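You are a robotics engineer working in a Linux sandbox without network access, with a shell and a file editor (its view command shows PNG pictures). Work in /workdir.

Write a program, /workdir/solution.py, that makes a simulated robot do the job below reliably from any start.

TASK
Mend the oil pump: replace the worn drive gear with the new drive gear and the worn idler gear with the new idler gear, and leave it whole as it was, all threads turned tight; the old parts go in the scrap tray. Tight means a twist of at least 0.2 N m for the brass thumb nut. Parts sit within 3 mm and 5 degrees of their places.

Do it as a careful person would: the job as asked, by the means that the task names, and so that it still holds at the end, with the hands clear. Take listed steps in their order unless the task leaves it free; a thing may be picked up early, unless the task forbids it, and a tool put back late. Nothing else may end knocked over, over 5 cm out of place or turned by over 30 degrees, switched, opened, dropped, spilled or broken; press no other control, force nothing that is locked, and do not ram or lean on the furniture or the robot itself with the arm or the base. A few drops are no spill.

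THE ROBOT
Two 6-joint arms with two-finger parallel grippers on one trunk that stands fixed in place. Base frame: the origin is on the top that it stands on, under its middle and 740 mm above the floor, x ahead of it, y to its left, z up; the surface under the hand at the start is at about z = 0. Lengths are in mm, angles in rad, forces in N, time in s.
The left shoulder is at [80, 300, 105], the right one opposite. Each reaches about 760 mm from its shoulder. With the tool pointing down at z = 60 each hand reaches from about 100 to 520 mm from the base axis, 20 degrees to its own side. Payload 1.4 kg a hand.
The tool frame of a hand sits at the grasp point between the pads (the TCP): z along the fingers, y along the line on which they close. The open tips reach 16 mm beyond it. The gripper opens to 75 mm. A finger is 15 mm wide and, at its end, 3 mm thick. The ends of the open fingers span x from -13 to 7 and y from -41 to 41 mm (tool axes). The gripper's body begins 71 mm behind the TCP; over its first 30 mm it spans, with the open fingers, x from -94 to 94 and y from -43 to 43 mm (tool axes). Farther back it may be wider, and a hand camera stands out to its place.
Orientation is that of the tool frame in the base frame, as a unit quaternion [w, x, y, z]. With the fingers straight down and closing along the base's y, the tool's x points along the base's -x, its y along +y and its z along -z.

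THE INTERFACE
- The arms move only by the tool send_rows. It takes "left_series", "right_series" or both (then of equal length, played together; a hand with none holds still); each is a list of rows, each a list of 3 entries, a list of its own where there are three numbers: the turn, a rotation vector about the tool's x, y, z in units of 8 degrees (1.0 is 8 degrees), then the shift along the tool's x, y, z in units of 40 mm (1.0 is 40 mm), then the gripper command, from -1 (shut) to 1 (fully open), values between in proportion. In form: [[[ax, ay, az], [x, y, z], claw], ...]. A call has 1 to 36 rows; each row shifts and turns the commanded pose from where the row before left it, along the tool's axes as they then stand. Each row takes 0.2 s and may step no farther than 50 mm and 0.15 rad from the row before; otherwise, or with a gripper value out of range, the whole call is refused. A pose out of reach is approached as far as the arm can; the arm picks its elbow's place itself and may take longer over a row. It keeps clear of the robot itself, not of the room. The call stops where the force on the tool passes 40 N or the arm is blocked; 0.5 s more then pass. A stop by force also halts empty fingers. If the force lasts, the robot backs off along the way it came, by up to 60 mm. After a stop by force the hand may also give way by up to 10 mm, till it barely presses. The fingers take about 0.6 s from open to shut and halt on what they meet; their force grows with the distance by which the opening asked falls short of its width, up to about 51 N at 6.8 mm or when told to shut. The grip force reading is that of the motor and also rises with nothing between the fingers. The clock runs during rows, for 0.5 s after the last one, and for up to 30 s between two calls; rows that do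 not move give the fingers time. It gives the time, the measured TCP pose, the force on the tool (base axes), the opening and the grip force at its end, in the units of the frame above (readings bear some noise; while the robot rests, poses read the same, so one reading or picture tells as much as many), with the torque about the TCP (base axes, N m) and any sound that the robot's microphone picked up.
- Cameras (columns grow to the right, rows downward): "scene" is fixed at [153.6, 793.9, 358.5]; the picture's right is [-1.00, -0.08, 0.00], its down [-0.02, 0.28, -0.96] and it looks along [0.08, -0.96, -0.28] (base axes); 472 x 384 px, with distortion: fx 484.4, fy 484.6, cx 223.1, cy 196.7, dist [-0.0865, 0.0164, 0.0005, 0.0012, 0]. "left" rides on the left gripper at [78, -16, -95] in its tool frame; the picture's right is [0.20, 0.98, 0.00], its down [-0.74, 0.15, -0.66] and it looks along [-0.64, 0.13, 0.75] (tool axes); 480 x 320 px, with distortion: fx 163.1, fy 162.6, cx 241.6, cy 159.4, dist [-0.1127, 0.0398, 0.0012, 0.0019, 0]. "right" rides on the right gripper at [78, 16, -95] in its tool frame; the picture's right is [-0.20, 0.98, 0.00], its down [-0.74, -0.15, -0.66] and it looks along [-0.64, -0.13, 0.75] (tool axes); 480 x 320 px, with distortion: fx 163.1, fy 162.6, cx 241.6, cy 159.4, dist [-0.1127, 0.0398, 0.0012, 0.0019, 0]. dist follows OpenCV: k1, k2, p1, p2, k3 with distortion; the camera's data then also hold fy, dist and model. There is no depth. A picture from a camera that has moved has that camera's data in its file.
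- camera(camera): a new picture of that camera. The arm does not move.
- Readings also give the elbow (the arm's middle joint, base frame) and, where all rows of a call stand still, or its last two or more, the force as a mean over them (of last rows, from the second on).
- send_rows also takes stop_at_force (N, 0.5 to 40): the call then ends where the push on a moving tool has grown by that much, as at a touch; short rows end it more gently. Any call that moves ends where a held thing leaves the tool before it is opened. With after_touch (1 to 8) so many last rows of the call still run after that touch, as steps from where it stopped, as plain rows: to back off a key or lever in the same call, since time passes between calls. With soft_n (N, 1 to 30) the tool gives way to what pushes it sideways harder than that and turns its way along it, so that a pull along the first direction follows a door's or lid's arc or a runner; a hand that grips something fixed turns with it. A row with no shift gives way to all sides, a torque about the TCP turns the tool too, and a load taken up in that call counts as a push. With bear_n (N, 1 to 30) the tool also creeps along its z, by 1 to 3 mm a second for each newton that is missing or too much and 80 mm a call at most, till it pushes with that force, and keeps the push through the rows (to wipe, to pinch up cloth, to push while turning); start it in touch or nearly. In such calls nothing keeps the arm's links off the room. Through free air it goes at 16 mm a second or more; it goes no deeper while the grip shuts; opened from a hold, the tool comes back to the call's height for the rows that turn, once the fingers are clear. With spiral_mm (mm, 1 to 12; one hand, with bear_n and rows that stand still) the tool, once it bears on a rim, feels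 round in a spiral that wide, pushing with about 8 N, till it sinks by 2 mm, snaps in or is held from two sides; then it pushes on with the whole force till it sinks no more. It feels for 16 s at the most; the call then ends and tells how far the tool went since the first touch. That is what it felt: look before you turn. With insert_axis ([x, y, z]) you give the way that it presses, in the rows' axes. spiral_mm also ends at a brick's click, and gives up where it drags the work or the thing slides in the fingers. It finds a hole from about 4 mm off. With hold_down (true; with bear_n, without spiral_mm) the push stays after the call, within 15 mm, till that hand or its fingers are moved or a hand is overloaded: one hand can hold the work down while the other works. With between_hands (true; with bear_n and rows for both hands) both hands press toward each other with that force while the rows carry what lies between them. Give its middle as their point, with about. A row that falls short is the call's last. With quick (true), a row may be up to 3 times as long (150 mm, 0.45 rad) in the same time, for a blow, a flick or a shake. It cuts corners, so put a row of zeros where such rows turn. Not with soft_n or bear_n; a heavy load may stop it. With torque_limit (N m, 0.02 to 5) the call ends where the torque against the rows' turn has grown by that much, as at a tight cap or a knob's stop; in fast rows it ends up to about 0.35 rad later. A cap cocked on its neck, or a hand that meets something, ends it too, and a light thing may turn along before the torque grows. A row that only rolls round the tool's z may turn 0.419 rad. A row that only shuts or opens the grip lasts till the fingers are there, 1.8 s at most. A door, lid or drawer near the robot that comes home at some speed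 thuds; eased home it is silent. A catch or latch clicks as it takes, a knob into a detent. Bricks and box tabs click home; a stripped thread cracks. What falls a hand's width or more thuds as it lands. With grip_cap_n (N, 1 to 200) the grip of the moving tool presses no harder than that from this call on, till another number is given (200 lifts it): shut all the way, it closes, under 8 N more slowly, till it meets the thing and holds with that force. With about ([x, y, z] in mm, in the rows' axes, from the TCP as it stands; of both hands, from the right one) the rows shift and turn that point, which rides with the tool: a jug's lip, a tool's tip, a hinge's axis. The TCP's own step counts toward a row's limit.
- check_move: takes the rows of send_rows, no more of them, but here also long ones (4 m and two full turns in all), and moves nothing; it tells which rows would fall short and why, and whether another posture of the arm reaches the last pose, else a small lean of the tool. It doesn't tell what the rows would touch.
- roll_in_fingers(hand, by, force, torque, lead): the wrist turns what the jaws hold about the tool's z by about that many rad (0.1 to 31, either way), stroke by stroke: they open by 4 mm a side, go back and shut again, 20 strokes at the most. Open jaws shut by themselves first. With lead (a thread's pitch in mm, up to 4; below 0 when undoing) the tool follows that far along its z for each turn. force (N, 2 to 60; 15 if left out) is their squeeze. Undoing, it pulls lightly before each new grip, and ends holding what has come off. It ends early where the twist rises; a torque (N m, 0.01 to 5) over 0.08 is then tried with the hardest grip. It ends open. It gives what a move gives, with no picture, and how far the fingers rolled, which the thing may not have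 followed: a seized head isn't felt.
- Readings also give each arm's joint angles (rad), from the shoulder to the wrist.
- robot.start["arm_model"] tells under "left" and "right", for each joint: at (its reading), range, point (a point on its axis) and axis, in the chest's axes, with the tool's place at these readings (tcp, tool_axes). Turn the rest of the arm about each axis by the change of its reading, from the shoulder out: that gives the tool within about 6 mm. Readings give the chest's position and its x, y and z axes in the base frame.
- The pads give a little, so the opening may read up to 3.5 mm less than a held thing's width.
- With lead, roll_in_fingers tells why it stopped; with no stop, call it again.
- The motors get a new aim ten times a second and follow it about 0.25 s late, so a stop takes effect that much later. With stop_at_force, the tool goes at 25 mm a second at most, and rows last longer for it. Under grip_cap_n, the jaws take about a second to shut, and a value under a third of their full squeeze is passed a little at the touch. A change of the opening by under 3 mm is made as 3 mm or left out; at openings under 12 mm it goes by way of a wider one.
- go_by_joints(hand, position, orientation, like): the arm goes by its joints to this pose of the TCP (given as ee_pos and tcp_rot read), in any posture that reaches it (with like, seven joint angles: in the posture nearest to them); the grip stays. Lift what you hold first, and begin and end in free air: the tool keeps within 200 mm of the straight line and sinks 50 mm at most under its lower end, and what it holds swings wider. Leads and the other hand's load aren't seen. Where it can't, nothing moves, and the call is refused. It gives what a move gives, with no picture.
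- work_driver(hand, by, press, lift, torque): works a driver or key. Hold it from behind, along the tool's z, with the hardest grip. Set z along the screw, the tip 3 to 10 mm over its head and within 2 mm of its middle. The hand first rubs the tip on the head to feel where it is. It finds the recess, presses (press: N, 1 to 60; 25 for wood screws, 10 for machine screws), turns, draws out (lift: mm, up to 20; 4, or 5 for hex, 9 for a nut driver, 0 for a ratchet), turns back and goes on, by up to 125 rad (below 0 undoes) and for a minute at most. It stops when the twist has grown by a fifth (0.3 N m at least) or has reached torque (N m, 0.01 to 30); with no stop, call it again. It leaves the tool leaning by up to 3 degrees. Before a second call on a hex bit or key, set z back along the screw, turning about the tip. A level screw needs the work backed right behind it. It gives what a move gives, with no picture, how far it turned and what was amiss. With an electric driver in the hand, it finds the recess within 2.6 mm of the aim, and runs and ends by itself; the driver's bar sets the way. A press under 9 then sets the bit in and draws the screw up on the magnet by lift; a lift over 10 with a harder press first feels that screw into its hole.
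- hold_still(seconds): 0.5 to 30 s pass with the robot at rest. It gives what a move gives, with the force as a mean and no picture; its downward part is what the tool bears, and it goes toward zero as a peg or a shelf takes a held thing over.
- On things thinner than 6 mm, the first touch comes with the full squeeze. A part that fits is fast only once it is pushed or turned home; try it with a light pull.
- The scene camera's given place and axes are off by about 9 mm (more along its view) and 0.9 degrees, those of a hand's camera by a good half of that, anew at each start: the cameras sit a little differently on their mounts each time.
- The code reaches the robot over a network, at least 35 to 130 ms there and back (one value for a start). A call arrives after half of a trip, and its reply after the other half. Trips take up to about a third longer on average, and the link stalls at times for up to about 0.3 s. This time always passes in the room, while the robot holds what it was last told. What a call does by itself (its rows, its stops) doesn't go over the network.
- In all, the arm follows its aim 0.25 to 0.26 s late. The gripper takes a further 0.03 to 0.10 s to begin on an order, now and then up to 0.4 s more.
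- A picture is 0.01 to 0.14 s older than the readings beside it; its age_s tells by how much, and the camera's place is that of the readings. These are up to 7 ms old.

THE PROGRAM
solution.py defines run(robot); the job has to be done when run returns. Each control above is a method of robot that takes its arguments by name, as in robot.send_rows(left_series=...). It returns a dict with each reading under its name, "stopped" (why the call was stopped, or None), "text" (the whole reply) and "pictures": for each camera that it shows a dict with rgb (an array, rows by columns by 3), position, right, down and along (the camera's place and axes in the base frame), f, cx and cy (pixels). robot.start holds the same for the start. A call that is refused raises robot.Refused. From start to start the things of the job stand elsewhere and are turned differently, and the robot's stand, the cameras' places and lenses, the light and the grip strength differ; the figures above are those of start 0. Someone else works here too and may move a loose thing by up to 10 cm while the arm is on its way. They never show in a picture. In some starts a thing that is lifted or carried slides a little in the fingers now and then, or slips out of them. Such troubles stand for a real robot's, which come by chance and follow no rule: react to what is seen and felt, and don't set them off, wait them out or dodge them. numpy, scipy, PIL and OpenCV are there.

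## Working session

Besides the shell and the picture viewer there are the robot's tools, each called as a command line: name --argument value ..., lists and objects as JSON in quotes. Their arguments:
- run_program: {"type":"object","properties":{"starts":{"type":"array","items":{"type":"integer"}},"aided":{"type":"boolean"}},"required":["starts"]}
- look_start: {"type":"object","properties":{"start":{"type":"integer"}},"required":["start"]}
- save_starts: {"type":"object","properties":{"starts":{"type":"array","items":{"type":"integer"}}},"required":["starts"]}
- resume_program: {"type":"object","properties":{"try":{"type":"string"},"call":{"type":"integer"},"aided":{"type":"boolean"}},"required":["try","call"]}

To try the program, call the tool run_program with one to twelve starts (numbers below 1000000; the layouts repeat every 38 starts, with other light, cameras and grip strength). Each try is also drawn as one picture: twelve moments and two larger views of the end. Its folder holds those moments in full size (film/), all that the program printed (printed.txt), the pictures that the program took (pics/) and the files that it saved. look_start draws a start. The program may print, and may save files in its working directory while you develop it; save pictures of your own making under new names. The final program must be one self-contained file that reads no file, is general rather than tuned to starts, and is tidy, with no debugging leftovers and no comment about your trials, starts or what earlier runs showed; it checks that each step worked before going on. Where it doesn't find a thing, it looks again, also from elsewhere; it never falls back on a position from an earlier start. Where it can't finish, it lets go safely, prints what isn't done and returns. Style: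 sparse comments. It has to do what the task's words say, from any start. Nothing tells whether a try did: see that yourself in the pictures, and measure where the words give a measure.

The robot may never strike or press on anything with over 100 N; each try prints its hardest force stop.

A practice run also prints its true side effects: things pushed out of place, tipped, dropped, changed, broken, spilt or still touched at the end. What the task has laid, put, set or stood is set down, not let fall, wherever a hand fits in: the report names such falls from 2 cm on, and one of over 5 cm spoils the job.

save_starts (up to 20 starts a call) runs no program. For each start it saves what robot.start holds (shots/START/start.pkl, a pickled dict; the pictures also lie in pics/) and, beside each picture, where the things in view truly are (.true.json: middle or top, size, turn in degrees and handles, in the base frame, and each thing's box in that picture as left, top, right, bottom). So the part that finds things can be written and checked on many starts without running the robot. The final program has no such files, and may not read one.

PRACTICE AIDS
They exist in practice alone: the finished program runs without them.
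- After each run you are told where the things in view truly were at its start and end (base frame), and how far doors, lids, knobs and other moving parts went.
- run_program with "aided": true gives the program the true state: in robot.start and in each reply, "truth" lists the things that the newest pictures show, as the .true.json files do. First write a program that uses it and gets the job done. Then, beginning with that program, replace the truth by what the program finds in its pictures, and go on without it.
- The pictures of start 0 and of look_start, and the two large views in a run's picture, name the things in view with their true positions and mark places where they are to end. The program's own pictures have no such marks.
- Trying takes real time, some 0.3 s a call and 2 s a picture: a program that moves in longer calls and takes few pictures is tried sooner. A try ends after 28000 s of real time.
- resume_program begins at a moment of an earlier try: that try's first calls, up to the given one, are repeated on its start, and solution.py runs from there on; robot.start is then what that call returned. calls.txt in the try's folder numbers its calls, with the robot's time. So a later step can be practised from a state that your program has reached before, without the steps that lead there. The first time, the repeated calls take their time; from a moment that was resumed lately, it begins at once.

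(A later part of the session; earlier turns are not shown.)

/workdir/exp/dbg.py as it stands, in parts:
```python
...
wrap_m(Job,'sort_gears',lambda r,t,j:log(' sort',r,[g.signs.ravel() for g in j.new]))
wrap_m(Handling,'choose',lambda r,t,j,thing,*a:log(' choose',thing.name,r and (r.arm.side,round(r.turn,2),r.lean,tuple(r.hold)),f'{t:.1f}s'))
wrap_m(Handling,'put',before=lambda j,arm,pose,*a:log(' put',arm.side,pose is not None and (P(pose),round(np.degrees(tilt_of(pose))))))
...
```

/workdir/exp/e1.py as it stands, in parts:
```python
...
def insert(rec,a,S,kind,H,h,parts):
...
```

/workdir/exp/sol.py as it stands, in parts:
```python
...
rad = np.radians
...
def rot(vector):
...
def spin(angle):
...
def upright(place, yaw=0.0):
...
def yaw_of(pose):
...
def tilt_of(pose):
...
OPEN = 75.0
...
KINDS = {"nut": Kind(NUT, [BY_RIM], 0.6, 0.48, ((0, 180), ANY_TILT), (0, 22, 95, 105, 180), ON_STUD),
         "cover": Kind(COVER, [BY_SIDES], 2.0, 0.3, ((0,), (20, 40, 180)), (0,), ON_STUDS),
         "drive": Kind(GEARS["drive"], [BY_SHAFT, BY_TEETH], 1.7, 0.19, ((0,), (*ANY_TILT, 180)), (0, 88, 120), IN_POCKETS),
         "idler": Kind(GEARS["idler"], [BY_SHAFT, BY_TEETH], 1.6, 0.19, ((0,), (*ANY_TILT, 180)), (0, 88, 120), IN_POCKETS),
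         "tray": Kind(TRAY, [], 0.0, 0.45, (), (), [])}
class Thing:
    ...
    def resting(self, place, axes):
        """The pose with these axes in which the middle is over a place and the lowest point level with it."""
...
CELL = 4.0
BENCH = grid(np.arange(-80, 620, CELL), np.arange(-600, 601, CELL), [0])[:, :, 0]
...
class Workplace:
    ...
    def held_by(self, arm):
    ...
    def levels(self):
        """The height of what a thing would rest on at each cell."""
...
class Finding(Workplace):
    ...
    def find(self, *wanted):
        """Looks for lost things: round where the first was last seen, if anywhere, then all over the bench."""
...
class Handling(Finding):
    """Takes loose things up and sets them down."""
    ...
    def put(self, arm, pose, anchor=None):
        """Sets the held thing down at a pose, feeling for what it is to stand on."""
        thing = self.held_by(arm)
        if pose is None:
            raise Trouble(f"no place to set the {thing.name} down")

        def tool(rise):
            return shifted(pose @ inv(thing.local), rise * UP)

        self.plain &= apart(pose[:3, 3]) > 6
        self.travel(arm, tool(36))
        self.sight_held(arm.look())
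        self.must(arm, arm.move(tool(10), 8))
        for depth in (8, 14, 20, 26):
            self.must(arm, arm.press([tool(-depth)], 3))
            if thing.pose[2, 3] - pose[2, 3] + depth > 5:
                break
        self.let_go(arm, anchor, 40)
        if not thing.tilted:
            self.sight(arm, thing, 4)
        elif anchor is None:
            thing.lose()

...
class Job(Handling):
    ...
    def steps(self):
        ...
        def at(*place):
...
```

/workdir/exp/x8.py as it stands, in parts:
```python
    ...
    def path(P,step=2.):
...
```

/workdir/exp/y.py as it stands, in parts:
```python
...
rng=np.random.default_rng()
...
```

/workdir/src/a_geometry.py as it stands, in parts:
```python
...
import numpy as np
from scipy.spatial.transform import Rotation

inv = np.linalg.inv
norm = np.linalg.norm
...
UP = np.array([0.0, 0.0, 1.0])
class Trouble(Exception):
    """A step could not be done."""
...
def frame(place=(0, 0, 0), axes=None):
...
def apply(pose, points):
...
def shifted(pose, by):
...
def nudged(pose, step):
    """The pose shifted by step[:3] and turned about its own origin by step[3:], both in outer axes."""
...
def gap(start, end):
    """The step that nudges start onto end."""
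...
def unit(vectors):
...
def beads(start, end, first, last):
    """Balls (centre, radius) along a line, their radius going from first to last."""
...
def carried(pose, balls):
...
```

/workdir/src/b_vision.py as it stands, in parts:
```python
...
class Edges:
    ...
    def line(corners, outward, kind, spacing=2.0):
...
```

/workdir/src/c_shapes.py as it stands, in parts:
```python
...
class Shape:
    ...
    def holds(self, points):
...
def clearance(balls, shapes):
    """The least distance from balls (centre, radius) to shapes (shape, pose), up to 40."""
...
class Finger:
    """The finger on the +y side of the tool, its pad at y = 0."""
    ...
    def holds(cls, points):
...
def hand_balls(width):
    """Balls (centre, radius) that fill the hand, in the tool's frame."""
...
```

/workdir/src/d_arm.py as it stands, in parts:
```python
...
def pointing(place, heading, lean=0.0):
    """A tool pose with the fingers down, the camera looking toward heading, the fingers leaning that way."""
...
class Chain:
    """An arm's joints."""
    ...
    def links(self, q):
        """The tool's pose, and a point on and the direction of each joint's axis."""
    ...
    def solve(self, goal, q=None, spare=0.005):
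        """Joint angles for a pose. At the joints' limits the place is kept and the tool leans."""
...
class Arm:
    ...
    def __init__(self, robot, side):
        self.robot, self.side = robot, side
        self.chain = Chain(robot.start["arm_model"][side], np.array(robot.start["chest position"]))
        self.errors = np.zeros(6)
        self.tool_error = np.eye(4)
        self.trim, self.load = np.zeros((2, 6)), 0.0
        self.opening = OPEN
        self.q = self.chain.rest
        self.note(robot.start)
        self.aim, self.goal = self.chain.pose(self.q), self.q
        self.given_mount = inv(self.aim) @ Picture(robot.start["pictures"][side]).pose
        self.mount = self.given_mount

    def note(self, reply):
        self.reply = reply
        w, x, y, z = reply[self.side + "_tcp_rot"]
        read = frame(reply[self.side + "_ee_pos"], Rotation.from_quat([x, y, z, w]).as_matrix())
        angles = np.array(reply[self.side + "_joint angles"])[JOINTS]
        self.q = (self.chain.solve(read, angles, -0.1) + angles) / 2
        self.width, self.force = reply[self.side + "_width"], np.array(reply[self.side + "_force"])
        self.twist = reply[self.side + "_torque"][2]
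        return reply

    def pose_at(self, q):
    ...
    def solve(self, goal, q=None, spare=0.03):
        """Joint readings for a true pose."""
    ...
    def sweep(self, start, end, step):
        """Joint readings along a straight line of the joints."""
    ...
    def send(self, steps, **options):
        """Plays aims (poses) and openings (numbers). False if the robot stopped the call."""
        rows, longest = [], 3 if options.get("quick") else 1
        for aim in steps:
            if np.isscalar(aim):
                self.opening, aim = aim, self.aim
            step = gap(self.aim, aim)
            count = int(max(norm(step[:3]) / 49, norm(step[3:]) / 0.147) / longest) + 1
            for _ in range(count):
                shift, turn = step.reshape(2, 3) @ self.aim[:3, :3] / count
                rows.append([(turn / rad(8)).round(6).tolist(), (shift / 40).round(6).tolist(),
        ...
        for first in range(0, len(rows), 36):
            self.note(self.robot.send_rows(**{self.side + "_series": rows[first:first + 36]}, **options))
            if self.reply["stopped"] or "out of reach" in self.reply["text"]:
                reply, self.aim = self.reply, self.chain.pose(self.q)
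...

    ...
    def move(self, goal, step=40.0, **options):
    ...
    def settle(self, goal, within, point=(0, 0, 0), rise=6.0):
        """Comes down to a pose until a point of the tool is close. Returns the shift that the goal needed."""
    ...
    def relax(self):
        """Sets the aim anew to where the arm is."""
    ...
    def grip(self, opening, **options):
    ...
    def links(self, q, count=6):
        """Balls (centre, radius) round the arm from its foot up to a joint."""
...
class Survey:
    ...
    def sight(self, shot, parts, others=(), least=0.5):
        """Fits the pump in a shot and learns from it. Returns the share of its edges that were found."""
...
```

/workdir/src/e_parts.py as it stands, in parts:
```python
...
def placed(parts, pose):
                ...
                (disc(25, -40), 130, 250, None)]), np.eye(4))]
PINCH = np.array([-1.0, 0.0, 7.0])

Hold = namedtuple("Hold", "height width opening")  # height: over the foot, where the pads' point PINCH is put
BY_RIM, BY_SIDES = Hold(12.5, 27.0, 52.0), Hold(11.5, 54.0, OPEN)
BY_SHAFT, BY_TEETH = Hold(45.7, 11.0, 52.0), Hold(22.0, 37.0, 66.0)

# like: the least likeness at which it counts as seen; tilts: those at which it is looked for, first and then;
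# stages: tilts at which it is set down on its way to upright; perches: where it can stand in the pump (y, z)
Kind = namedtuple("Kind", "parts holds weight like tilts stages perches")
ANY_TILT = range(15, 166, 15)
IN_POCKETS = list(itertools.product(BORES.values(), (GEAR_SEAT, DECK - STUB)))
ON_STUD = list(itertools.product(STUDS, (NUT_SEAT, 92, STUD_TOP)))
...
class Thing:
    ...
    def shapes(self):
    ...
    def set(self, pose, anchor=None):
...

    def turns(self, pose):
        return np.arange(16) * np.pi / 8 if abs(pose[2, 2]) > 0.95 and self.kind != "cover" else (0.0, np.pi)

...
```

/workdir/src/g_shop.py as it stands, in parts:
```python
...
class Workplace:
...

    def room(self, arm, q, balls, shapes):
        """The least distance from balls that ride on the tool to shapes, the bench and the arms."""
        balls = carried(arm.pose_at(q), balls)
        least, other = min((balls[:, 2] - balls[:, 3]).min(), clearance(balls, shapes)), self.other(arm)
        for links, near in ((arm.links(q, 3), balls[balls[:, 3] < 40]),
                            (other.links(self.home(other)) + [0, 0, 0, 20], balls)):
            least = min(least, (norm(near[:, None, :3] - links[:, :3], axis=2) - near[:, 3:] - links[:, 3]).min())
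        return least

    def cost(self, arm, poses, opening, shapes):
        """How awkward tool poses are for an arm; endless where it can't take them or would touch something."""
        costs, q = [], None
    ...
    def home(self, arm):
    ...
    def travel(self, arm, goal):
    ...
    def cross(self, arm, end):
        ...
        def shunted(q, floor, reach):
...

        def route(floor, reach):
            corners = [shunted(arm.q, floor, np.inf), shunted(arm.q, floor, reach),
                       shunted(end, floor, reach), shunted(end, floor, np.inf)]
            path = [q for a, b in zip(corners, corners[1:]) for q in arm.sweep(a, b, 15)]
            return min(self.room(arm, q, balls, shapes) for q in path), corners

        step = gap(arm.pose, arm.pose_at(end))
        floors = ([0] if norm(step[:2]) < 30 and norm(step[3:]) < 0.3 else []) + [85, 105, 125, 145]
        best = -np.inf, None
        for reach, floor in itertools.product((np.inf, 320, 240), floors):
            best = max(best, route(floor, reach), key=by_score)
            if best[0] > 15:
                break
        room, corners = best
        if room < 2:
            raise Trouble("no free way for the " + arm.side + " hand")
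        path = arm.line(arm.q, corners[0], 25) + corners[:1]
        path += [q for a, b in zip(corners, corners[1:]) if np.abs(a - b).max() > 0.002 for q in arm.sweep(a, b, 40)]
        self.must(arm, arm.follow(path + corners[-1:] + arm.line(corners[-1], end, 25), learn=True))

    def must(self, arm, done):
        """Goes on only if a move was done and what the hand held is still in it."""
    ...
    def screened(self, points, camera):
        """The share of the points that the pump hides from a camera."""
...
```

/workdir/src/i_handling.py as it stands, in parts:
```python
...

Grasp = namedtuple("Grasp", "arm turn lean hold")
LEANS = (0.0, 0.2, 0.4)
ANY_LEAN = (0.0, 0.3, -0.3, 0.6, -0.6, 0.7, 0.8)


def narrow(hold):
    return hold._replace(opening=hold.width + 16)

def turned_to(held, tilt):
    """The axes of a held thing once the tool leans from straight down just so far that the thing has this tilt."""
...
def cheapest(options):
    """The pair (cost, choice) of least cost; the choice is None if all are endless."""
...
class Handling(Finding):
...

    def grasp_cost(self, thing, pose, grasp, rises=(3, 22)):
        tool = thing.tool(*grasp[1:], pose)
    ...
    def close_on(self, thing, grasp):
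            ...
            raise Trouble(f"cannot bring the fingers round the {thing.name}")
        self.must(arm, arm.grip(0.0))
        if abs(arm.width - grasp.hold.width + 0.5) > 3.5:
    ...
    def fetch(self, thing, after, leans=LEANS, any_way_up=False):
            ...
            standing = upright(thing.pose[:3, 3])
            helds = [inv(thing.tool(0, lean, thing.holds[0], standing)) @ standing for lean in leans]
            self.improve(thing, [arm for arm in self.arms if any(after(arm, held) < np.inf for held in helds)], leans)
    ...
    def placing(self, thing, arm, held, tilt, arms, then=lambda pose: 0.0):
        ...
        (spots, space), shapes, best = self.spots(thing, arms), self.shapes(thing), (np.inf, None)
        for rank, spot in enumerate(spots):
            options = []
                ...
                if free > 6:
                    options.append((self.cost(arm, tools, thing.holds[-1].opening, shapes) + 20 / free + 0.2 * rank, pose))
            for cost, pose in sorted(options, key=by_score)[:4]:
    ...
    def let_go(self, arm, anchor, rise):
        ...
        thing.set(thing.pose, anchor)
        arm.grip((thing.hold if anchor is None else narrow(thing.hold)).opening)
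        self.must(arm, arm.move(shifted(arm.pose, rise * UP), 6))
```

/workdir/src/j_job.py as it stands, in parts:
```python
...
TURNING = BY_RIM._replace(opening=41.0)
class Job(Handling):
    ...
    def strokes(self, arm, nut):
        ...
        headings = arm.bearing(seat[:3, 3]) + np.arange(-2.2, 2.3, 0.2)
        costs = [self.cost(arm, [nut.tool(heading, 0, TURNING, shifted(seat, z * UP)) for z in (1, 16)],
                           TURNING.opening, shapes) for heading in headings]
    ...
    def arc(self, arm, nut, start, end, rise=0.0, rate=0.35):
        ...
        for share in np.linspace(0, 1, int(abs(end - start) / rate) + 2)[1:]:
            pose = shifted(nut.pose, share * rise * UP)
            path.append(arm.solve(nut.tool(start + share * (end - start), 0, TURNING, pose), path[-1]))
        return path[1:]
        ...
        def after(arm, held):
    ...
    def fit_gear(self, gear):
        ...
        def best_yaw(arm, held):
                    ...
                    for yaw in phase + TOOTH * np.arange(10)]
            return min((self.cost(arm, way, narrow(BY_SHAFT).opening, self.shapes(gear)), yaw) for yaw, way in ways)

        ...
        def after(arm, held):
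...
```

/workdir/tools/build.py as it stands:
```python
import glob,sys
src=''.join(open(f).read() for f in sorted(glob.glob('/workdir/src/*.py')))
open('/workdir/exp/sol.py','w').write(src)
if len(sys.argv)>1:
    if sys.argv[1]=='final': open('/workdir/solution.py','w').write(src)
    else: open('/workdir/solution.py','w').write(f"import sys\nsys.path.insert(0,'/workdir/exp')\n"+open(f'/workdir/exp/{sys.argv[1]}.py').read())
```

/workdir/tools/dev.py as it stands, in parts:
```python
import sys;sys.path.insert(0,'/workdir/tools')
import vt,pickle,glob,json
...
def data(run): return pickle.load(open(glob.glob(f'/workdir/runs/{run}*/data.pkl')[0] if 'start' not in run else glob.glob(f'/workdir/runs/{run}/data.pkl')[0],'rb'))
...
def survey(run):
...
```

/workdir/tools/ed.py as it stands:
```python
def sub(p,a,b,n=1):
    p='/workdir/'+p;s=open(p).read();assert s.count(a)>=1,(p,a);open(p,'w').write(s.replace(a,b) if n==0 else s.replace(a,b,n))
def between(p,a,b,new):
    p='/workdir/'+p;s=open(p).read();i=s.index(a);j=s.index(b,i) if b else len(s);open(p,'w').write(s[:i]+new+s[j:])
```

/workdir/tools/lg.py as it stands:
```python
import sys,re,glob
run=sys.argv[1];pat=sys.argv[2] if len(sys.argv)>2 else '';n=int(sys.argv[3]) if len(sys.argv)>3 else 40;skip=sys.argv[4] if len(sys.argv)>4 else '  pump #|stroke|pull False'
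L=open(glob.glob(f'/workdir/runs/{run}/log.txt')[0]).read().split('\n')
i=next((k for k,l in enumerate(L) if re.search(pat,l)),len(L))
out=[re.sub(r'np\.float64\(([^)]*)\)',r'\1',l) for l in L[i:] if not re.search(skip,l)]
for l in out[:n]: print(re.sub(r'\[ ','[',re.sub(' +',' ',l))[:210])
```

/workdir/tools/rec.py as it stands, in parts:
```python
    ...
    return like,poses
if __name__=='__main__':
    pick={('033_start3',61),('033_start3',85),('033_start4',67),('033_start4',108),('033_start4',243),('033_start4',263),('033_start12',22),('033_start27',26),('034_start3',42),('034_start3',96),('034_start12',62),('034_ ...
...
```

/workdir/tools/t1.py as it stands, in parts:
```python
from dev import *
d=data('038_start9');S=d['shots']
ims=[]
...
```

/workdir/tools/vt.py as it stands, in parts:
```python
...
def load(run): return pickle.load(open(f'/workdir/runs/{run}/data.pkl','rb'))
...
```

View /workdir/view/a.png

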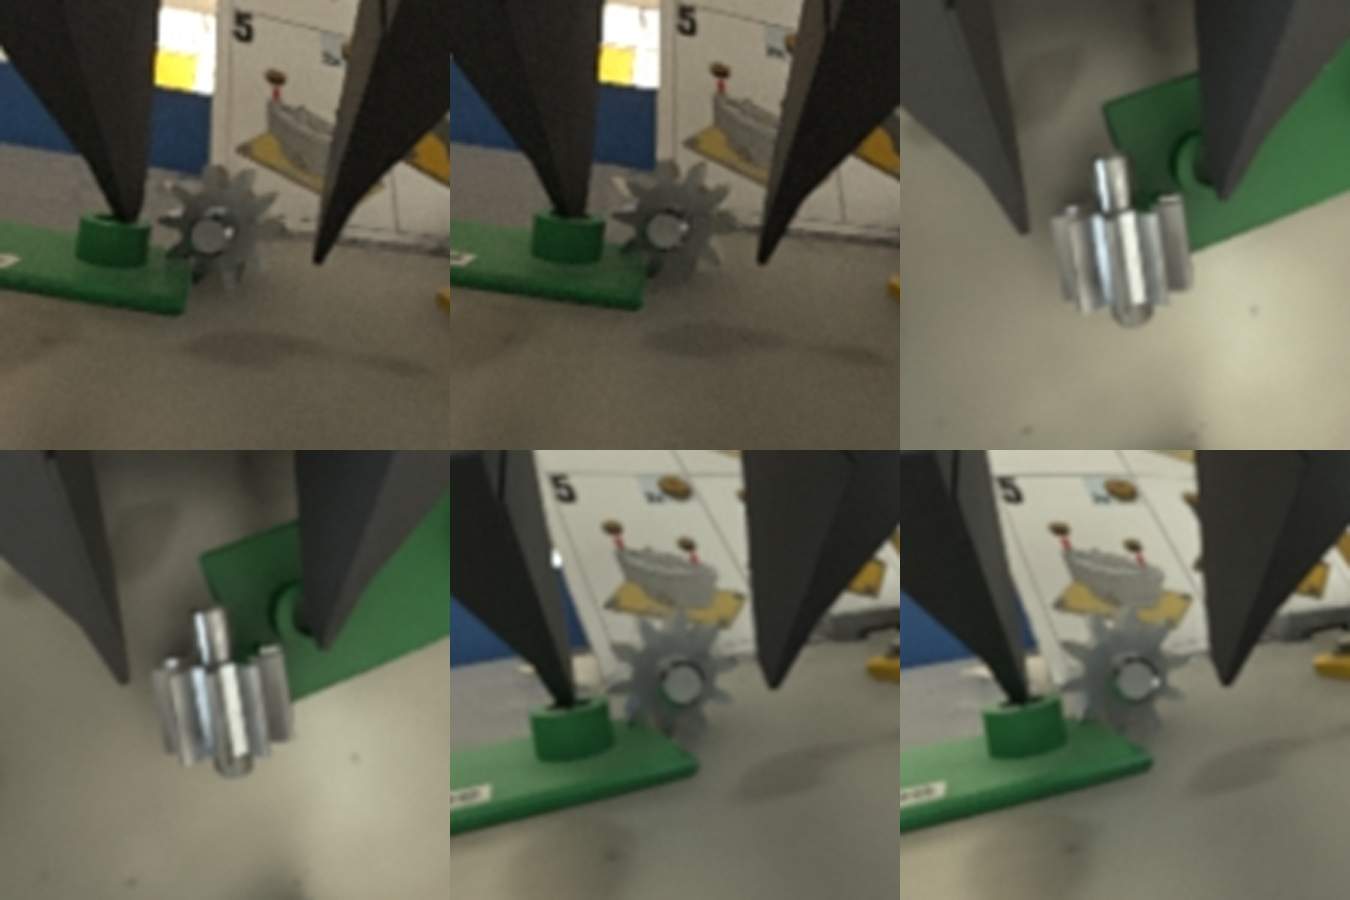

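```bash
cd /workdir && python3 tools/lg.py 038_start18 "DROP worn" 200 "  pump #|stroke|pull False|choose .* None| held #|STOP|search_pump|\] 1 0\.|PRINT" | awk '{print $1,$2,$8,$9,$10,$14,$15}' | head -26 | paste - - ; python3 - <<'E'
import sys
sys.path.insert(0,'/workdir/tools')
from dev import *
for run in ('038_start18','038_start21','038_start6','038_start9'):
  d=data(run)
  for n,name,k,r in d['log']:
    if 'out of reach' in r.get('text',''):
        side='left' if 'left_series' in k else 'right';l=[l for l in r['text'].split('\n') if 'reach' in l][0]
        print(run[9:],n,side,l[l.find('('):][:90],r[side+'_ee_pos'],np.array(r[side+'_joint angles'])[JOINTS])
st=pickle.load(open(glob.glob('/workdir/shots/*/start.pkl')[0],'rb'));print(np.array(st['arm_model']['right']['range'])[JOINTS].T)
E
```

```text
[266 542] 30.9 144.8 -8.  	[387 787] [304. -448. 4.] -0.46 [0.31
[524 1067] [336. -356. 4.] -0.60 [0.08	[533 1095] [324. -388. 4.] -0.51 [0.16
[570 1185] [304. -444. 4.] -0.52 [0.12	[588 1232] [304. -444. 4.] -0.50 [0.11
[684 1437] [500. 76. 0.] 0.23 [0.69	[684 1437] 61., 15.]), 89, z-7.0 y152.0
[707 1486] [500. 80. 0.] 0.22 [0.64	[707 1486] 61., 18.]), 92, z-7.0 y152.0
[730 1535] [500. 80. 0.] 0.21 [0.69	[730 1535] 62., 15.]), 89, z-7.0 y152.0
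[753 1584] [500. 80. 0.] 0.24 [0.68	[753 1584] 61., 18.]), 89, z-7.0 y152.0
[776 1632] [504. 80. 0.] 0.22 [0.6	[776 1632] 61., 16.]), 90, z-7.0 y152.0
[799 1680] [500. 80. 0.] 0.22 [0.64	[799 1680] 62., 15.]), 89, z-7.0 y152.0
[799 1680]     	      
18 114 left (row 14: joint 4 at its end (1 is at the shoulder); short by 21.0 mm and 0.0 rad) [284.4, 325.4, 177.2] [-0.22 -0.04  1.65  1.51  1.57  0.58]
18 309 right (row 4: the arm would meet the robot's body; short by 5.0 mm and 0.07 rad) [172.8, -308.8, 113.2] [ 0.11 -0.43  2.21  1.44  1.52 -0.74]
18 314 right (row 9: the arm would meet the robot's body; short by 6.0 mm and 0.052 rad) [176.3, -272.1, 113.3] [ 0.04 -0.49  2.23  1.48  1.69  1.35]
18 369 right (row 4: the arm would meet the robot's body; short by 5.0 mm and 0.07 rad) [149.5, -369.3, 112.9] [-0.47 -0.44  2.22  1.43  1.52 -0.75]
18 374 right (row 10: the arm would meet the robot's body; short by 9.0 mm and 0.07 rad) [173.3, -339.1, 112.9] [-0.5  -0.49  2.23  1.49  1.71  1.39]
18 620 right (row 7: the arm would meet the robot's body; short by 6.0 mm and 0.087 rad) [170.2, -331.8, 113.5] [ 0.06 -0.5   2.25  1.47  1.55 -1.17]
21 116 left (row 2: joint 4 at its end (1 is at the shoulder); short by 4.0 mm and 0.0 rad) [212.7, 80.8, 184.4] [ 0.75 -0.05  1.65  1.5   1.49  1.53]
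21 339 left (row 11: the arm would meet the other arm; short by 6.0 mm and 0.122 rad) [102.0, -162.0, 161.9] [1.46 0.81 0.52 1.52 1.58 0.3 ]
21 450 right (row 3: the arm would meet the robot's body; short by 7.0 mm and 0.017 rad) [172.1, -266.6, 111.8] [ 0.01 -0.4   2.21  1.44  1.56  0.79]
9 57 left (row 24: the arm would meet the robot's body; short by 17.0 mm and 0.087 rad) [19.6, 119.1, 142.5] [ 1.82 -0.12  1.88  1.43  1.59 -0.04]
9 65 left (row 7: the arm would meet the robot's body; short by 19.0 mm and 0.105 rad) [-41.9, 156.2, 148.1] [ 2.16 -0.15  1.89  1.46  1.57  0.11]
9 70 left (row 6: the arm would meet the robot's body; short by 8.0 mm and 0.052 rad) [-49.8, 156.1, 164.0] [ 2.15 -0.21  1.85  1.47  1.58  0.34]
9 72 left (row 3: the arm would meet the robot's body; short by 24.0 mm and 0.052 rad) [-44.5, 153.0, 165.4] [ 2.11 -0.21  1.85  1.47  1.57  0.33]
9 74 left (row 3: the arm would meet the robot's body; short by 11.0 mm and 0.087 rad) [-43.6, 152.3, 165.3] [ 2.1  -0.21  1.85  1.47  1.57  0.33]
9 76 left (row 3: the arm would meet the robot's body; short by 28.0 mm and 0.087 rad) [-40.8, 150.4, 165.3] [ 2.09 -0.21  1.85  1.47  1.57  0.33]
9 78 left (row 3: the arm would meet the robot's body; short by 26.0 mm and 0.035 rad) [-40.9, 150.7, 165.4] [ 2.09 -0.21  1.85  1.47  1.57  0.33]
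9 80 left (row 3: the arm would meet the robot's body; short by 12.0 mm and 0.07 rad) [-40.2, 149.7, 165.1] [ 2.08 -0.21  1.85  1.47  1.57  0.34]
9 82 left (row 3: the arm would meet the robot's body; short by 34.0 mm and 0.087 rad) [-39.6, 149.3, 164.9] [ 2.08 -0.21  1.85  1.47  1.57  0.33]
9 84 left (row 3: the arm would meet the robot's body; short by 15.0 mm and 0.105 rad) [-39.6, 149.4, 164.9] [ 2.08 -0.21  1.85  1.47  1.57  0.34]
9 86 left (row 3: the arm would meet the robot's body; short by 30.0 mm and 0.07 rad) [-39.5, 149.5, 165.0] [ 2.08 -0.21  1.85  1.47  1.57  0.33]
9 88 left (row 3: the arm would meet the robot's body; short by 26.0 mm and 0.052 rad) [-39.4, 149.4, 165.0] [ 2.08 -0.21  1.85  1.47  1.57  0.33]
9 90 left (row 3: the arm would meet the robot's body; short by 15.0 mm and 0.087 rad) [-39.5, 149.2, 164.9] [ 2.08 -0.21  1.85  1.47  1.57  0.33]
9 92 left (row 3: the arm would meet the robot's body; short by 35.0 mm and 0.105 rad) [-39.4, 149.3, 165.0] [ 2.08 -0.21  1.85  1.47  1.57  0.33]
9 94 left (row 3: the arm would meet the robot's body; short by 15.0 mm and 0.07 rad) [-38.7, 149.0, 165.3] [ 2.07 -0.21  1.85  1.47  1.57  0.34]
9 96 left (row 3: the arm would meet the robot's body; short by 12.0 mm and 0.052 rad) [-27.8, 144.2, 165.3] [ 2.   -0.21  1.85  1.48  1.57  0.33]
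[[-2.58 -1.54  0.03 -1.54  0.03 -2.06]
 [ 3.02  2.06  3.05  1.54  3.11  2.06]]
```

```bash
cd /workdir && cat > tools/t1.py <<'E'
from dev import *
st=pickle.load(open(glob.glob('/workdir/shots/*/start.pkl')[0],'rb'))
ch={s:Chain(st['arm_model'][s],np.array(st['chest position'])) for s in SIDES}
rows=[]
for f in sorted(glob.glob('/workdir/runs/03[1-8]*/data.pkl')):
    d=pickle.load(open(f,'rb'));Q={}
    for n,name,k,r in d['log']:
        if name!='send_rows': continue
        side='left' if 'left_series' in k else 'right'
        l=[l for l in r['text'].split('\n') if 'out of reach' in l]
        why='' if not l else 'body' if "robot's body" in l[0] else 'other' if 'other arm' in l[0] else 'joint'
        rows.append((f.split('/')[-2],n,side,np.array(r[side+'_joint angles'])[JOINTS],r[side+'_width'],why,np.array(r[('left' if side=='right' else 'right')+'_joint angles'])[JOINTS]))
pickle.dump(rows,open('/tmp/rows.pkl','wb'))
E
python3 tools/t1.py; cat > tools/t2.py <<'E'
from dev import *
st=pickle.load(open(glob.glob('/workdir/shots/*/start.pkl')[0],'rb'))
ch={s:Chain(st['arm_model'][s],np.array(st['chest position'])) for s in SIDES}
rows=pickle.load(open('/tmp/rows.pkl','rb'))
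mast=np.linspace([10,0,0],[-150,0,520],40)
out=[]
for run,n,side,q,w,why,qo in rows:
    pose,J,_=ch[side].links(q);H=carried(pose,hand_balls(75));H=H[H[:,3]>10]
    L=np.vstack([beads(a,b,35,35) for a,b in zip(J[1:],J[2:])])
    own=np.vstack([beads(a,b,45,45) for a,b in zip([ch[side].foot,*J[:2]],J[:3])])
    dm=(norm(H[:,None,:3]-mast,axis=2)-H[:,3:]).min();dl=(norm(L[:,None,:3]-mast,axis=2)-L[:,3:]).min()
    Hs=carried(pose,hand_balls(75));Hs=Hs[Hs[:,3]<40]
    do=(norm(Hs[:,None,:3]-own[:,:3],axis=2)-Hs[:,3:]-45).min()
    out.append((run,n,side,round(dm),round(dl),round(do),round(norm((pose[:3,3]-ch[side].foot)[:2])),why,q))
last=None
for o in out:
    if o[7]=='body' and (last is None or o[0]!=last[0] or o[1]>last[1]+8): print(o[:7],o[8]);last=o
F=[o for o in out if not o[7]]
for k in (3,4,5,6): print(k,[(o[k],o[0][4:],o[1]) for o in sorted(F,key=lambda o:o[k])[:60:8]])
E
python3 tools/t2.py
```

```text
('033_start3', 878, 'left', 182, 236, 14, 110) [ 0.93 -0.46  2.23  1.42  1.53  0.56]
('037_start11', 923, 'left', 135, 129, 218, 526) [1.46 0.71 1.22 0.74 2.24 0.91]
('037_start11', 933, 'left', 135, 129, 219, 527) [1.46 0.71 1.25 0.7  2.24 0.91]
('037_start11', 942, 'left', 135, 129, 219, 527) [1.46 0.71 1.25 0.7  2.23 0.91]
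('037_start11', 952, 'left', 134, 129, 220, 526) [1.46 0.71 1.26 0.7  2.24 0.91]
('037_start11', 961, 'left', 134, 130, 220, 526) [1.46 0.71 1.26 0.7  2.23 0.91]
('037_start11', 971, 'left', 134, 130, 220, 526) [1.46 0.71 1.26 0.7  2.23 0.91]
('038_start18', 309, 'right', 302, 278, 14, 113) [ 0.11 -0.43  2.21  1.44  1.52 -0.74]
('038_start18', 369, 'right', 358, 233, 15, 114) [-0.47 -0.44  2.22  1.43  1.52 -0.75]
('038_start18', 620, 'right', 293, 274, 9, 115) [ 0.06 -0.5   2.25  1.47  1.55 -1.17]
('038_start21', 450, 'right', 245, 274, 14, 117) [ 0.01 -0.4   2.21  1.44  1.56  0.79]
('038_start9', 57, 'left', 33, 44, 33, 185) [ 1.82 -0.12  1.88  1.43  1.59 -0.04]
('038_start9', 70, 'left', 38, 51, 35, 181) [ 2.15 -0.21  1.85  1.47  1.58  0.34]
('038_start9', 80, 'left', 37, 47, 35, 181) [ 2.08 -0.21  1.85  1.47  1.57  0.34]
('038_start9', 90, 'left', 37, 46, 35, 180) [ 2.08 -0.21  1.85  1.47  1.57  0.33]
3 [(50, 'start9', 59), (58, 'start12', 269), (60, 'start3', 352), (62, 'start12', 53), (64, 'start12', 237), (67, 'start3', 336), (69, 'start3', 353), (70, 'start9', 67)]
4 [(57, 'start3', 342), (61, 'start3', 347), (65, 'start12', 270), (73, 'start3', 399), (88, 'start3', 353), (96, 'start11', 853), (105, 'start21', 55), (115, 'start7', 319)]
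5 [(5, 'start28', 122), (9, 'start13', 424), (12, 'start28', 120), (13, 'start18', 627), (15, 'start12', 320), (16, 'start21', 143), (17, 'start18', 410), (18, 'start11', 190)]
6 [(111, 'start3', 880), (117, 'start21', 348), (119, 'start21', 397), (122, 'start18', 287), (122, 'start21', 634), (123, 'start18', 607), (124, 'start21', 599), (125, 'start18', 610)]
```

```bash
cd /workdir && cat > /tmp/e.py <<'E'
import sys;sys.path.insert(0,'/workdir/tools')
from ed import *
between('src/e_parts.py','Hold = namedtuple','# like: the least','''# height: over the foot, where the pads' point PINCH is put
Hold = namedtuple("Hold", "height width opening")
BY_RIM, BY_SIDES = Hold(12.5, 27.0, 43.0), Hold(11.5, 54.0, OPEN)
BY_SHAFT, BY_TEETH = Hold(45.7, 11.0, 27.0), Hold(22.0, 37.0, 53.0)

# roll: about the axis of a thing that lies on its side; rise: by so much the grip is shallower
Grasp = namedtuple("Grasp", "arm turn lean hold roll rise", defaults=(0.0, 0.0))

''')
between('src/e_parts.py','    def turns(self',None,'''    def lies(self, pose):
        return abs(pose[2, 2]) < 0.95 and self.kind != "cover"

    def turns(self, pose):
        return (0.0, np.pi) if self.lies(pose) or self.kind == "cover" else np.arange(16) * np.pi / 8

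    def tool(self, grasp, pose=None, back=0.0):
        """The tool's pose for a grasp, or drawn back from it. For a lying thing, turn and lean count toward its foot."""
        pose, (_, turn, lean, hold, roll, rise) = self.pose if pose is None else pose, grasp
        if self.kind == "cover":
            tool = pose @ pointing(hold.height * UP, turn + np.pi / 2, lean)
        elif self.lies(pose):
            tool = pointing(apply(pose, hold.height * UP), turn + np.arctan2(*-pose[1::-1, 2]), lean * np.cos(turn))
        else:
            tool = pointing(apply(pose, hold.height * UP), turn, lean)
        tool = nudged(tool, np.r_[0, 0, 0, roll * pose[:3, 2]]) @ frame(-PINCH)
        rise += max(self.floor(pose) + 2.5 - apply(tool, Finger.TIP)[:, 2].min(), 0)
        return shifted(tool, (rise + back) * unit(UP - tool[2, 1] * tool[:3, 1]))
''')
between('src/i_handling.py','Grasp = namedtuple','def turned_to','''LEANS = (0.0, 0.2, 0.4)
ANY_LEAN = (0.0, 0.3, -0.3, 0.6, -0.6, 0.7, 0.8)


''')
between('src/i_handling.py','    def grasp_cost','        self.must(arm, arm.grip(0.0))','''    def grasp_cost(self, thing, pose, grasp, backs=(3, 22)):
        tool = thing.tool(grasp, pose)
        if clearance(carried(tool, hand_balls(grasp.hold.width + 4)), placed(thing.parts, pose)) < 0:
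            return np.inf
        tools = [shifted(thing.tool(grasp, pose, back), max(-thing.floor(pose), 0) * UP) for back in backs]
        cost = self.cost(grasp.arm, tools, grasp.hold.opening, self.shapes(thing))
        if cost < np.inf:
            cost += 4 * sum(arm is grasp.arm and norm(gap(tool, failed)[3:]) < 0.4 for arm, failed in thing.failed)
            cost += 5 * self.screened(apply(pose, thing.cloud[::4]), tool @ grasp.arm.mount)
        return cost + abs(grasp.lean) + 2 * abs(grasp.roll) + 0.4 * grasp.rise

    def grasps(self, thing, pose, arms, leans, hold, dodges=((0, 0),)):
        """The ways (cost, grasp) to take a thing at a pose, best first."""
        found = []
        for way in itertools.product(arms, thing.turns(pose), leans):
            best = np.inf, None
            for grasp in (Grasp(*way, hold, *dodge) for dodge in dodges):
                if best[0] > 3 + abs(grasp.lean):
                    best = cheapest([best, (self.grasp_cost(thing, pose, grasp), grasp)])
            found.append(best)
        return sorted((pair for pair in found if pair[1]), key=by_score)

    def choose(self, thing, leans, hold, after):
        """The grasp that suits best, with after(arm, the thing's pose in the tool) as the cost of what follows."""
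        best, tried = (np.inf, None), set()
        dodges = list(itertools.product((0, 0.35, -0.35, 0.7, -0.7) if thing.lies(thing.pose) else [0],
                                        (0, 4, 7) if thing.tilted else [0]))
        for cost, grasp in self.grasps(thing, thing.pose, self.arms, leans, hold, dodges):
            sort = grasp.arm, grasp.lean, grasp.turn * (len(thing.turns(thing.pose)) == 2)
            if sort not in tried and cost < best[0] - 0.5:
                tried.add(sort)
                best = cheapest([best, (cost + after(grasp.arm, inv(thing.tool(grasp)) @ thing.pose), grasp)])
        return best[1]

    def close_on(self, thing, grasp):
        """Brings the open fingers round a thing, looking on the way, and shuts them."""
        arm = grasp.arm
        thing.failed.append((arm, thing.tool(grasp)))
        self.travel(arm, thing.tool(grasp, back=45))
        arm.grip(grasp.hold.opening)
        self.sight(arm, thing, 8)
        if self.grasp_cost(thing, thing.pose, grasp, [7]) == np.inf:
            raise Trouble(f"the {thing.name} needs another grasp")
        arm.relax()
        self.must(arm, arm.move(thing.tool(grasp, back=24), 8))
        self.sight(arm, thing, 4)
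        for slack in np.array([1, 1.3, 1.8]) * (1.5 if thing.tilted else 1):
            arm.settle(thing.tool(grasp), (1.5 if thing.anchor is self.survey else 1.2) * slack, PINCH)
            self.sight(arm, thing, 2)
            if (np.abs(apply(inv(arm.pose) @ thing.tool(grasp), PINCH) - PINCH) < np.array([2, 3, 2.5]) * slack).all():
                break
        else:
            raise Trouble(f"cannot bring the fingers round the {thing.name}")
''')
sub('src/i_handling.py','''            helds = [inv(thing.tool(0, lean, thing.holds[0], standing)) @ standing for lean in leans]''','''            helds = [inv(thing.tool(Grasp(None, 0, lean, thing.holds[0]), standing)) @ standing for lean in leans]''')
sub('src/i_handling.py','''self.cost(arm, tools, thing.holds[-1].opening, shapes) + 20 / free + 0.2 * rank, pose))''','''self.cost(arm, tools, opening, shapes) + 20 / free + 0.2 * rank, pose))''')
sub('src/i_handling.py','''        for rank, spot in enumerate(spots):''','''        opening = min(thing.holds[-1].opening + 12, OPEN)
        for rank, spot in enumerate(spots):''')
sub('src/i_handling.py','''        arm.grip((thing.hold if anchor is None else narrow(thing.hold)).opening)''','''        arm.grip(min(thing.hold.opening + 12 * (anchor is None), OPEN))''')
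sub('src/j_job.py','narrow(BY_SHAFT).opening','BY_SHAFT.opening')
sub('src/j_job.py','''[nut.tool(heading, 0, TURNING, shifted(seat, z * UP)) for z in (1, 16)]''','''[nut.tool(Grasp(arm, heading, 0, TURNING), seat, z) for z in (1, 16)]''')
sub('src/j_job.py','''            pose = shifted(nut.pose, share * rise * UP)
            path.append(arm.solve(nut.tool(start + share * (end - start), 0, TURNING, pose), path[-1]))''','''            grasp = Grasp(arm, start + share * (end - start), 0, TURNING)
            path.append(arm.solve(nut.tool(grasp, back=share * rise), path[-1]))''')
between('src/g_shop.py','    def room(self','    def cost','''    def room(self, arm, q, balls, shapes):
        """The least distance from balls that ride on the tool to shapes, the bench and the robot itself."""
        true, read = carried(arm.pose_at(q), balls), carried(arm.chain.pose(q), balls)
        least = min((true[:, 2] - true[:, 3]).min(), clearance(true, shapes))
        other = self.other(arm)
        for body, near in ((arm.links(q - arm.errors, 3) + [0, 0, 0, 14], read[balls[:, 3] < 40]),
                           (np.vstack([other.links(self.home(other)) + [0, 0, 0, 25], MAST]), read[balls[:, 3] > 4])):
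            least = min(least, (cdist(near[:, :3], body[:, :3]) - near[:, 3:] - body[:, 3]).min())
        return least

''')
sub('src/a_geometry.py','from scipy.spatial.transform','from scipy.spatial.distance import cdist\nfrom scipy.spatial.transform')
sub('src/e_parts.py','PINCH = np.array','MAST = beads([-20, 0, 100], [-150, 0, 520], 42, 42)\nPINCH = np.array')
between('src/g_shop.py','        def route(floor','        path = arm.line(arm.q, corners[0]','''        def route(floor, reach):
            corners = [shunted(arm.q, floor, np.inf), shunted(arm.q, floor, reach),
                       shunted(end, floor, reach), shunted(end, floor, np.inf)]
            if not reach:
                corners[1:3] = [np.r_[self.home(arm)[:5], q[5]] for q in (arm.q, end)]
            path = [q for a, b in zip(corners, corners[1:]) for q in arm.sweep(a, b, 15)]
            return min(self.room(arm, q, balls, shapes) for q in path), corners

        step = gap(arm.pose, arm.pose_at(end))
        floors = ([0] if norm(step[:2]) < 30 and norm(step[3:]) < 0.3 else []) + [85, 105, 125, 145]
        best, ends = (-np.inf, None), min(self.room(arm, q, balls, shapes) for q in (arm.q, end))
        for reach, floor in itertools.product((np.inf, 320, 240, 0), floors):
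            best = max(best, route(floor, reach), key=by_score)
            if best[0] > 15:
                break
        room, corners = best
        if room < min(2, ends - 1):
            raise Trouble("no free way for the " + arm.side + " hand")
''')
sub('exp/dbg.py',"r.lean,tuple(r.hold))","r.lean,r.hold.width,r.roll,r.rise)")
E
python3 /tmp/e.py; sed -n '/def cross/,/learn=True/p' src/g_shop.py
```

```text
    def cross(self, arm, end):
        """Goes up, across and down to joint readings, high enough to clear things that may have been moved."""
        held = self.held_by(arm)
        balls, shapes = hand_balls(round(arm.width)), self.shapes(held)
        if held:
            balls = np.vstack([balls, np.c_[apply(held.local, held.cloud), np.zeros(len(held.cloud))]])

        def shunted(q, floor, reach):
            pose = arm.pose_at(q)
            out = (pose[:3, 3] - arm.chain.foot) * [1, 1, 0]
            by = UP * max(floor - carried(pose, balls)[:, 2].min(), 0) - unit(out) * max(norm(out) - reach, 0)
            return arm.solve(shifted(pose, by), q)

        def route(floor, reach):
            corners = [shunted(arm.q, floor, np.inf), shunted(arm.q, floor, reach),
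                       shunted(end, floor, reach), shunted(end, floor, np.inf)]
            if not reach:
                corners[1:3] = [np.r_[self.home(arm)[:5], q[5]] for q in (arm.q, end)]
            path = [q for a, b in zip(corners, corners[1:]) for q in arm.sweep(a, b, 15)]
            return min(self.room(arm, q, balls, shapes) for q in path), corners

        step = gap(arm.pose, arm.pose_at(end))
        floors = ([0] if norm(step[:2]) < 30 and norm(step[3:]) < 0.3 else []) + [85, 105, 125, 145]
        best, ends = (-np.inf, None), min(self.room(arm, q, balls, shapes) for q in (arm.q, end))
        for reach, floor in itertools.product((np.inf, 320, 240, 0), floors):
            best = max(best, route(floor, reach), key=by_score)
            if best[0] > 15:
                break
        room, corners = best
        if room < min(2, ends - 1):
            raise Trouble("no free way for the " + arm.side + " hand")
        path = arm.line(arm.q, corners[0], 25) + corners[:1]
        path += [q for a, b in zip(corners, corners[1:]) if np.abs(a - b).max() > 0.002 for q in arm.sweep(a, b, 40)]
        self.must(arm, arm.follow(path + corners[-1:] + arm.line(corners[-1], end, 25), learn=True))
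```

```bash
cd /workdir && cat > /tmp/e.py <<'E'
import sys;sys.path.insert(0,'/workdir/tools')
from ed import *
between('src/g_shop.py','        def shunted(q','        path = arm.line(arm.q, corners[0]','''        def shunted(q, floor, reach):
            if reach is None:
                return np.r_[self.home(arm)[:5], q[5]]
            pose = arm.pose_at(q)
            out = (pose[:3, 3] - arm.chain.foot) * [1, 1, 0]
            by = UP * max(floor - carried(pose, balls)[:, 2].min(), 0) - unit(out) * max(norm(out) - reach, 0)
            return arm.solve(shifted(pose, by), q)

        def route(floor, reach):
            corners = [shunted(arm.q, floor, np.inf), shunted(arm.q, floor, reach),
                       shunted(end, floor, reach), shunted(end, floor, np.inf)]
            path = [q for a, b in zip(corners, corners[1:]) for q in arm.sweep(a, b, 15)]
            return min(self.room(arm, q, balls, shapes) for q in path), corners

        step = gap(arm.pose, arm.pose_at(end))
        floors = ([0] if norm(step[:2]) < 30 and norm(step[3:]) < 0.3 else []) + [85, 105, 125, 145]
        best = -np.inf, None
        for reach, floor in itertools.product((np.inf, 320, 240, None), floors):
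            best = max(best, route(floor, reach), key=by_score)
            if best[0] > min(15, self.room(arm, end, balls, shapes) + 5):
                break
        room, corners = best
        if room < np.clip(self.room(arm, arm.q, balls, shapes) - 2, -12, 0):
            raise Trouble("no free way for the " + arm.side + " hand")
''')
sub('src/g_shop.py','if best[0] > min(15, self.room(arm, end, balls, shapes) + 5):','if best[0] > 15:')
E
python3 /tmp/e.py; python3 tools/build.py y; cat > tools/mc.py <<'E'
"""mc.py RUN step kind n seed: how often the planner finds a first move for a randomly dropped thing."""
import sys;sys.path.insert(0,'/workdir/exp')
import sol,harness,pickle,glob,time
from sol import *
np.set_printoptions(precision=1,suppress=True,linewidth=190)
class Stop(Exception): pass
def load(run,k): return pickle.load(open(glob.glob(f'/workdir/runs/{run}/ck_{k}.pkl')[0],'rb'))[1]
def fresh(j):
    for t in j.things:
        vars(t).update(KINDS[t.kind]._asdict());t.failed=[]
    return j
def sample(j,t,rng):
    lev=j.levels()
    while True:
        p=j.survey.pose[:3,3]+np.r_[rng.normal(0,110,2),0];cell=tuple(((p-BENCH[0,0])[:2]/CELL).round().astype(int))
        if p[0]<30 or norm(p[:2]-j.survey.pose[:2,3])>260: continue
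        tilt=rng.choice({'nut':[0,90,180],'drive':[90,90,120],'idler':[90,90,38],'cover':[0]}[t.kind])
        pose=t.resting(np.r_[p[:2],lev[cell]],spin(rng.uniform(0,6.28))@rot([0,rad(tilt),0]))
        pts=np.c_[apply(pose,t.cloud),np.zeros(len(t.cloud))]
        if lev[cell]<20 and clearance(pts,j.shapes(t))>-.5 and min(a.reach(p) for a in j.arms)>90 and clearance(pts,[(s,at@frame(-20*np.array([1,0,0]))) for s,at in j.fixtures[1:]])>0: return pose,tilt
def plan(j,t,step):
    "Plays the planning with perfect moves; returns the moves."
    moves=[]
    def take(s,thing,g):
        moves.append(f'{g.arm.side[0]}{g.hold.width:.0f}/{g.lean}/{g.roll}/{g.rise}');thing.origin=thing.pose;thing.hold=g.hold
        thing.anchor,thing.local=g.arm,inv(thing.tool(g))@thing.pose
        if sys._getframe(1).f_code.co_name=='fetch': raise Stop
        return g.arm
    def put(s,arm,pose,anchor=None):
        thing=s.held_by(arm)
        if pose is None: raise Trouble('no place')
        tilt=np.degrees(tilt_of(pose));moves.append(f'->{tilt:.0f}')
        if tilt<30: pose=upright(pose[:3,3]*[1,1,0],yaw_of(pose))
        thing.set(pose)
    Handling.take,Handling.put=take,put
    try: step(t)
    except Stop: return True,moves
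    except Trouble as e: return False,moves+[str(e)]
if __name__=='__main__':
    run,k,n=sys.argv[1],int(sys.argv[2]),int(sys.argv[3]);rng=np.random.default_rng(int(sys.argv[4]) if len(sys.argv)>4 else 0)
    ok=0;t0=time.time()
    for i in range(n):
        j=fresh(load(run,k));_,step,t=j.steps()[k]
        pose,tilt=sample(j,t,rng);t.set(pose);p=t.place
        r,moves=plan(j,t,step);ok+=r
        if not r or '-v' in sys.argv: print(run[9:],t.name,p,tilt,round(np.degrees(np.arctan2(*pose[1::-1,2]))),r,*moves)
    print(run,t.name,ok,'of',n,f'{(time.time()-t0)/n:.0f}s each')
E
ls runs/038_start6/ck* runs/037_start13/ck* | tr '\n' ' '; (python3 tools/mc.py 038_start6 4 12 1 -v & python3 tools/mc.py 037_start13 7 12 1 -v; wait)
```

```text
runs/037_start13/ck_0.pkl runs/037_start13/ck_1.pkl runs/037_start13/ck_10.pkl runs/037_start13/ck_11.pkl runs/037_start13/ck_12.pkl runs/037_start13/ck_2.pkl runs/037_start13/ck_3.pkl runs/037_start13/ck_4.pkl runs/037_start13/ck_5.pkl runs/037_start13/ck_6.pkl runs/037_start13/ck_7.pkl runs/037_start13/ck_8.pkl runs/037_start13/ck_9.pkl runs/038_start6/ck_0.pkl runs/038_start6/ck_1.pkl runs/038_start6/ck_2.pkl runs/038_start6/ck_3.pkl runs/038_start6/ck_4.pkl runs/038_start6/ck_5.pkl 13 new idler gear [308.2  -6.8  26.3] 90 -19 True l37/0.0/0/0 ->88 l11/0.6/0/0 ->0 r11/0.0/0/0
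13 new idler gear [369.8 -48.1  18.3] 90 -62 True r11/0.6/0.35/0 ->0 r11/0.2/0/0
13 new idler gear [ 184.2 -125.5   18.3] 90 -90 True r11/0.7/0/0 ->0 r11/0.0/0/0
13 new idler gear [239.9  45.1  18.3] 90 -14 True r11/0.6/0.35/0 ->0 r11/0.2/0/0
13 new idler gear [  62.4 -116.5   20.7] 38 100 True l11/0.0/0.35/0 ->0 r11/0.2/0/0
13 new idler gear [228.7 127.5  18.3] 90 -30 True r11/0.8/0/0 ->0 r11/0.0/0/0
13 new idler gear [ 343.1 -153.8   20.7] 38 22 True r11/0.0/0/0 ->0 r11/0.2/0/0
13 new idler gear [ 282.2 -232.2   18.3] 90 -147 True r37/0.0/0/0 ->88 r11/0.8/0/0 ->0 r11/0.0/0/0
13 new idler gear [368.2 -61.9  20.7] 38 -71 True r11/0.0/0/0 ->0 r11/0.0/0/0
13 new idler gear [ 404.9 -130.    20.7] 38 -148 True r11/0.3/0/0 ->0 r11/0.0/0/0
13 new idler gear [ 107.2 -109.3   18.3] 90 88 True l11/0.7/0/0 ->0 r11/0.0/0/0
13 new idler gear [367.4 -22.5  18.3] 90 135 True l11/0.7/0/0 ->0 r11/0.0/0/0
037_start13 new idler gear 12 of 12 7s each
6 worn drive gear [350.5 -61.8  26.3] 90 -19 True l37/0.0/-0.35/0 ->88 r11/0.8/0/4 ->0 r11/0.0/0/0
6 worn drive gear [ 412.  -103.1   18.3] 90 -62 True r37/0.0/0/0 ->88 r11/0.8/0/0 ->0 r11/0.0/0/0
6 worn drive gear [ 376.4 -112.1   18.3] 90 -89 True r37/0.0/-0.35/0 ->88 l11/0.8/0/0 ->0 r11/0.0/0/0
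6 worn drive gear [259.4 -86.3  26.8] 120 145 True r37/0.6/0/0 ->88 r11/0.8/0/0 ->0 r11/0.0/0/0
6 worn drive gear [ 226.4 -180.5   18.3] 90 -90 True r11/0.6/0/0 ->0 r11/0.0/0/0
6 worn drive gear [270.9  72.5  18.3] 90 -30 True l37/-0.3/0/0 ->88 r11/0.8/0/4 ->0 r11/0.0/0/0
6 worn drive gear [ 385.4 -208.7   26.8] 120 22 True r37/0.0/0/0 ->88 l11/0.8/0/0 ->0 r11/0.0/0/0
6 worn drive gear [ 324.4 -287.2   18.3] 90 -147 True r11/0.8/0/0 ->0 r11/0.0/0/0
6 worn drive gear [ 410.5 -116.9   26.8] 120 -71 True r37/0.3/0/0 ->88 r11/0.6/0/0 ->0 r11/0.0/0/0
6 worn drive gear [ 333.7 -331.6   18.3] 90 -61 True r11/0.6/0/4 ->0 r11/0.0/0/0
6 worn drive gear [409.7 -77.4  18.3] 90 135 True l11/0.7/0.7/4 ->0 r11/0.0/0/0
6 worn drive gear [ 361.5 -100.6   26.3] 90 64 True l11/0.7/0/0 ->0 r11/0.0/0/0
038_start6 worn drive gear 12 of 12 16s each
```

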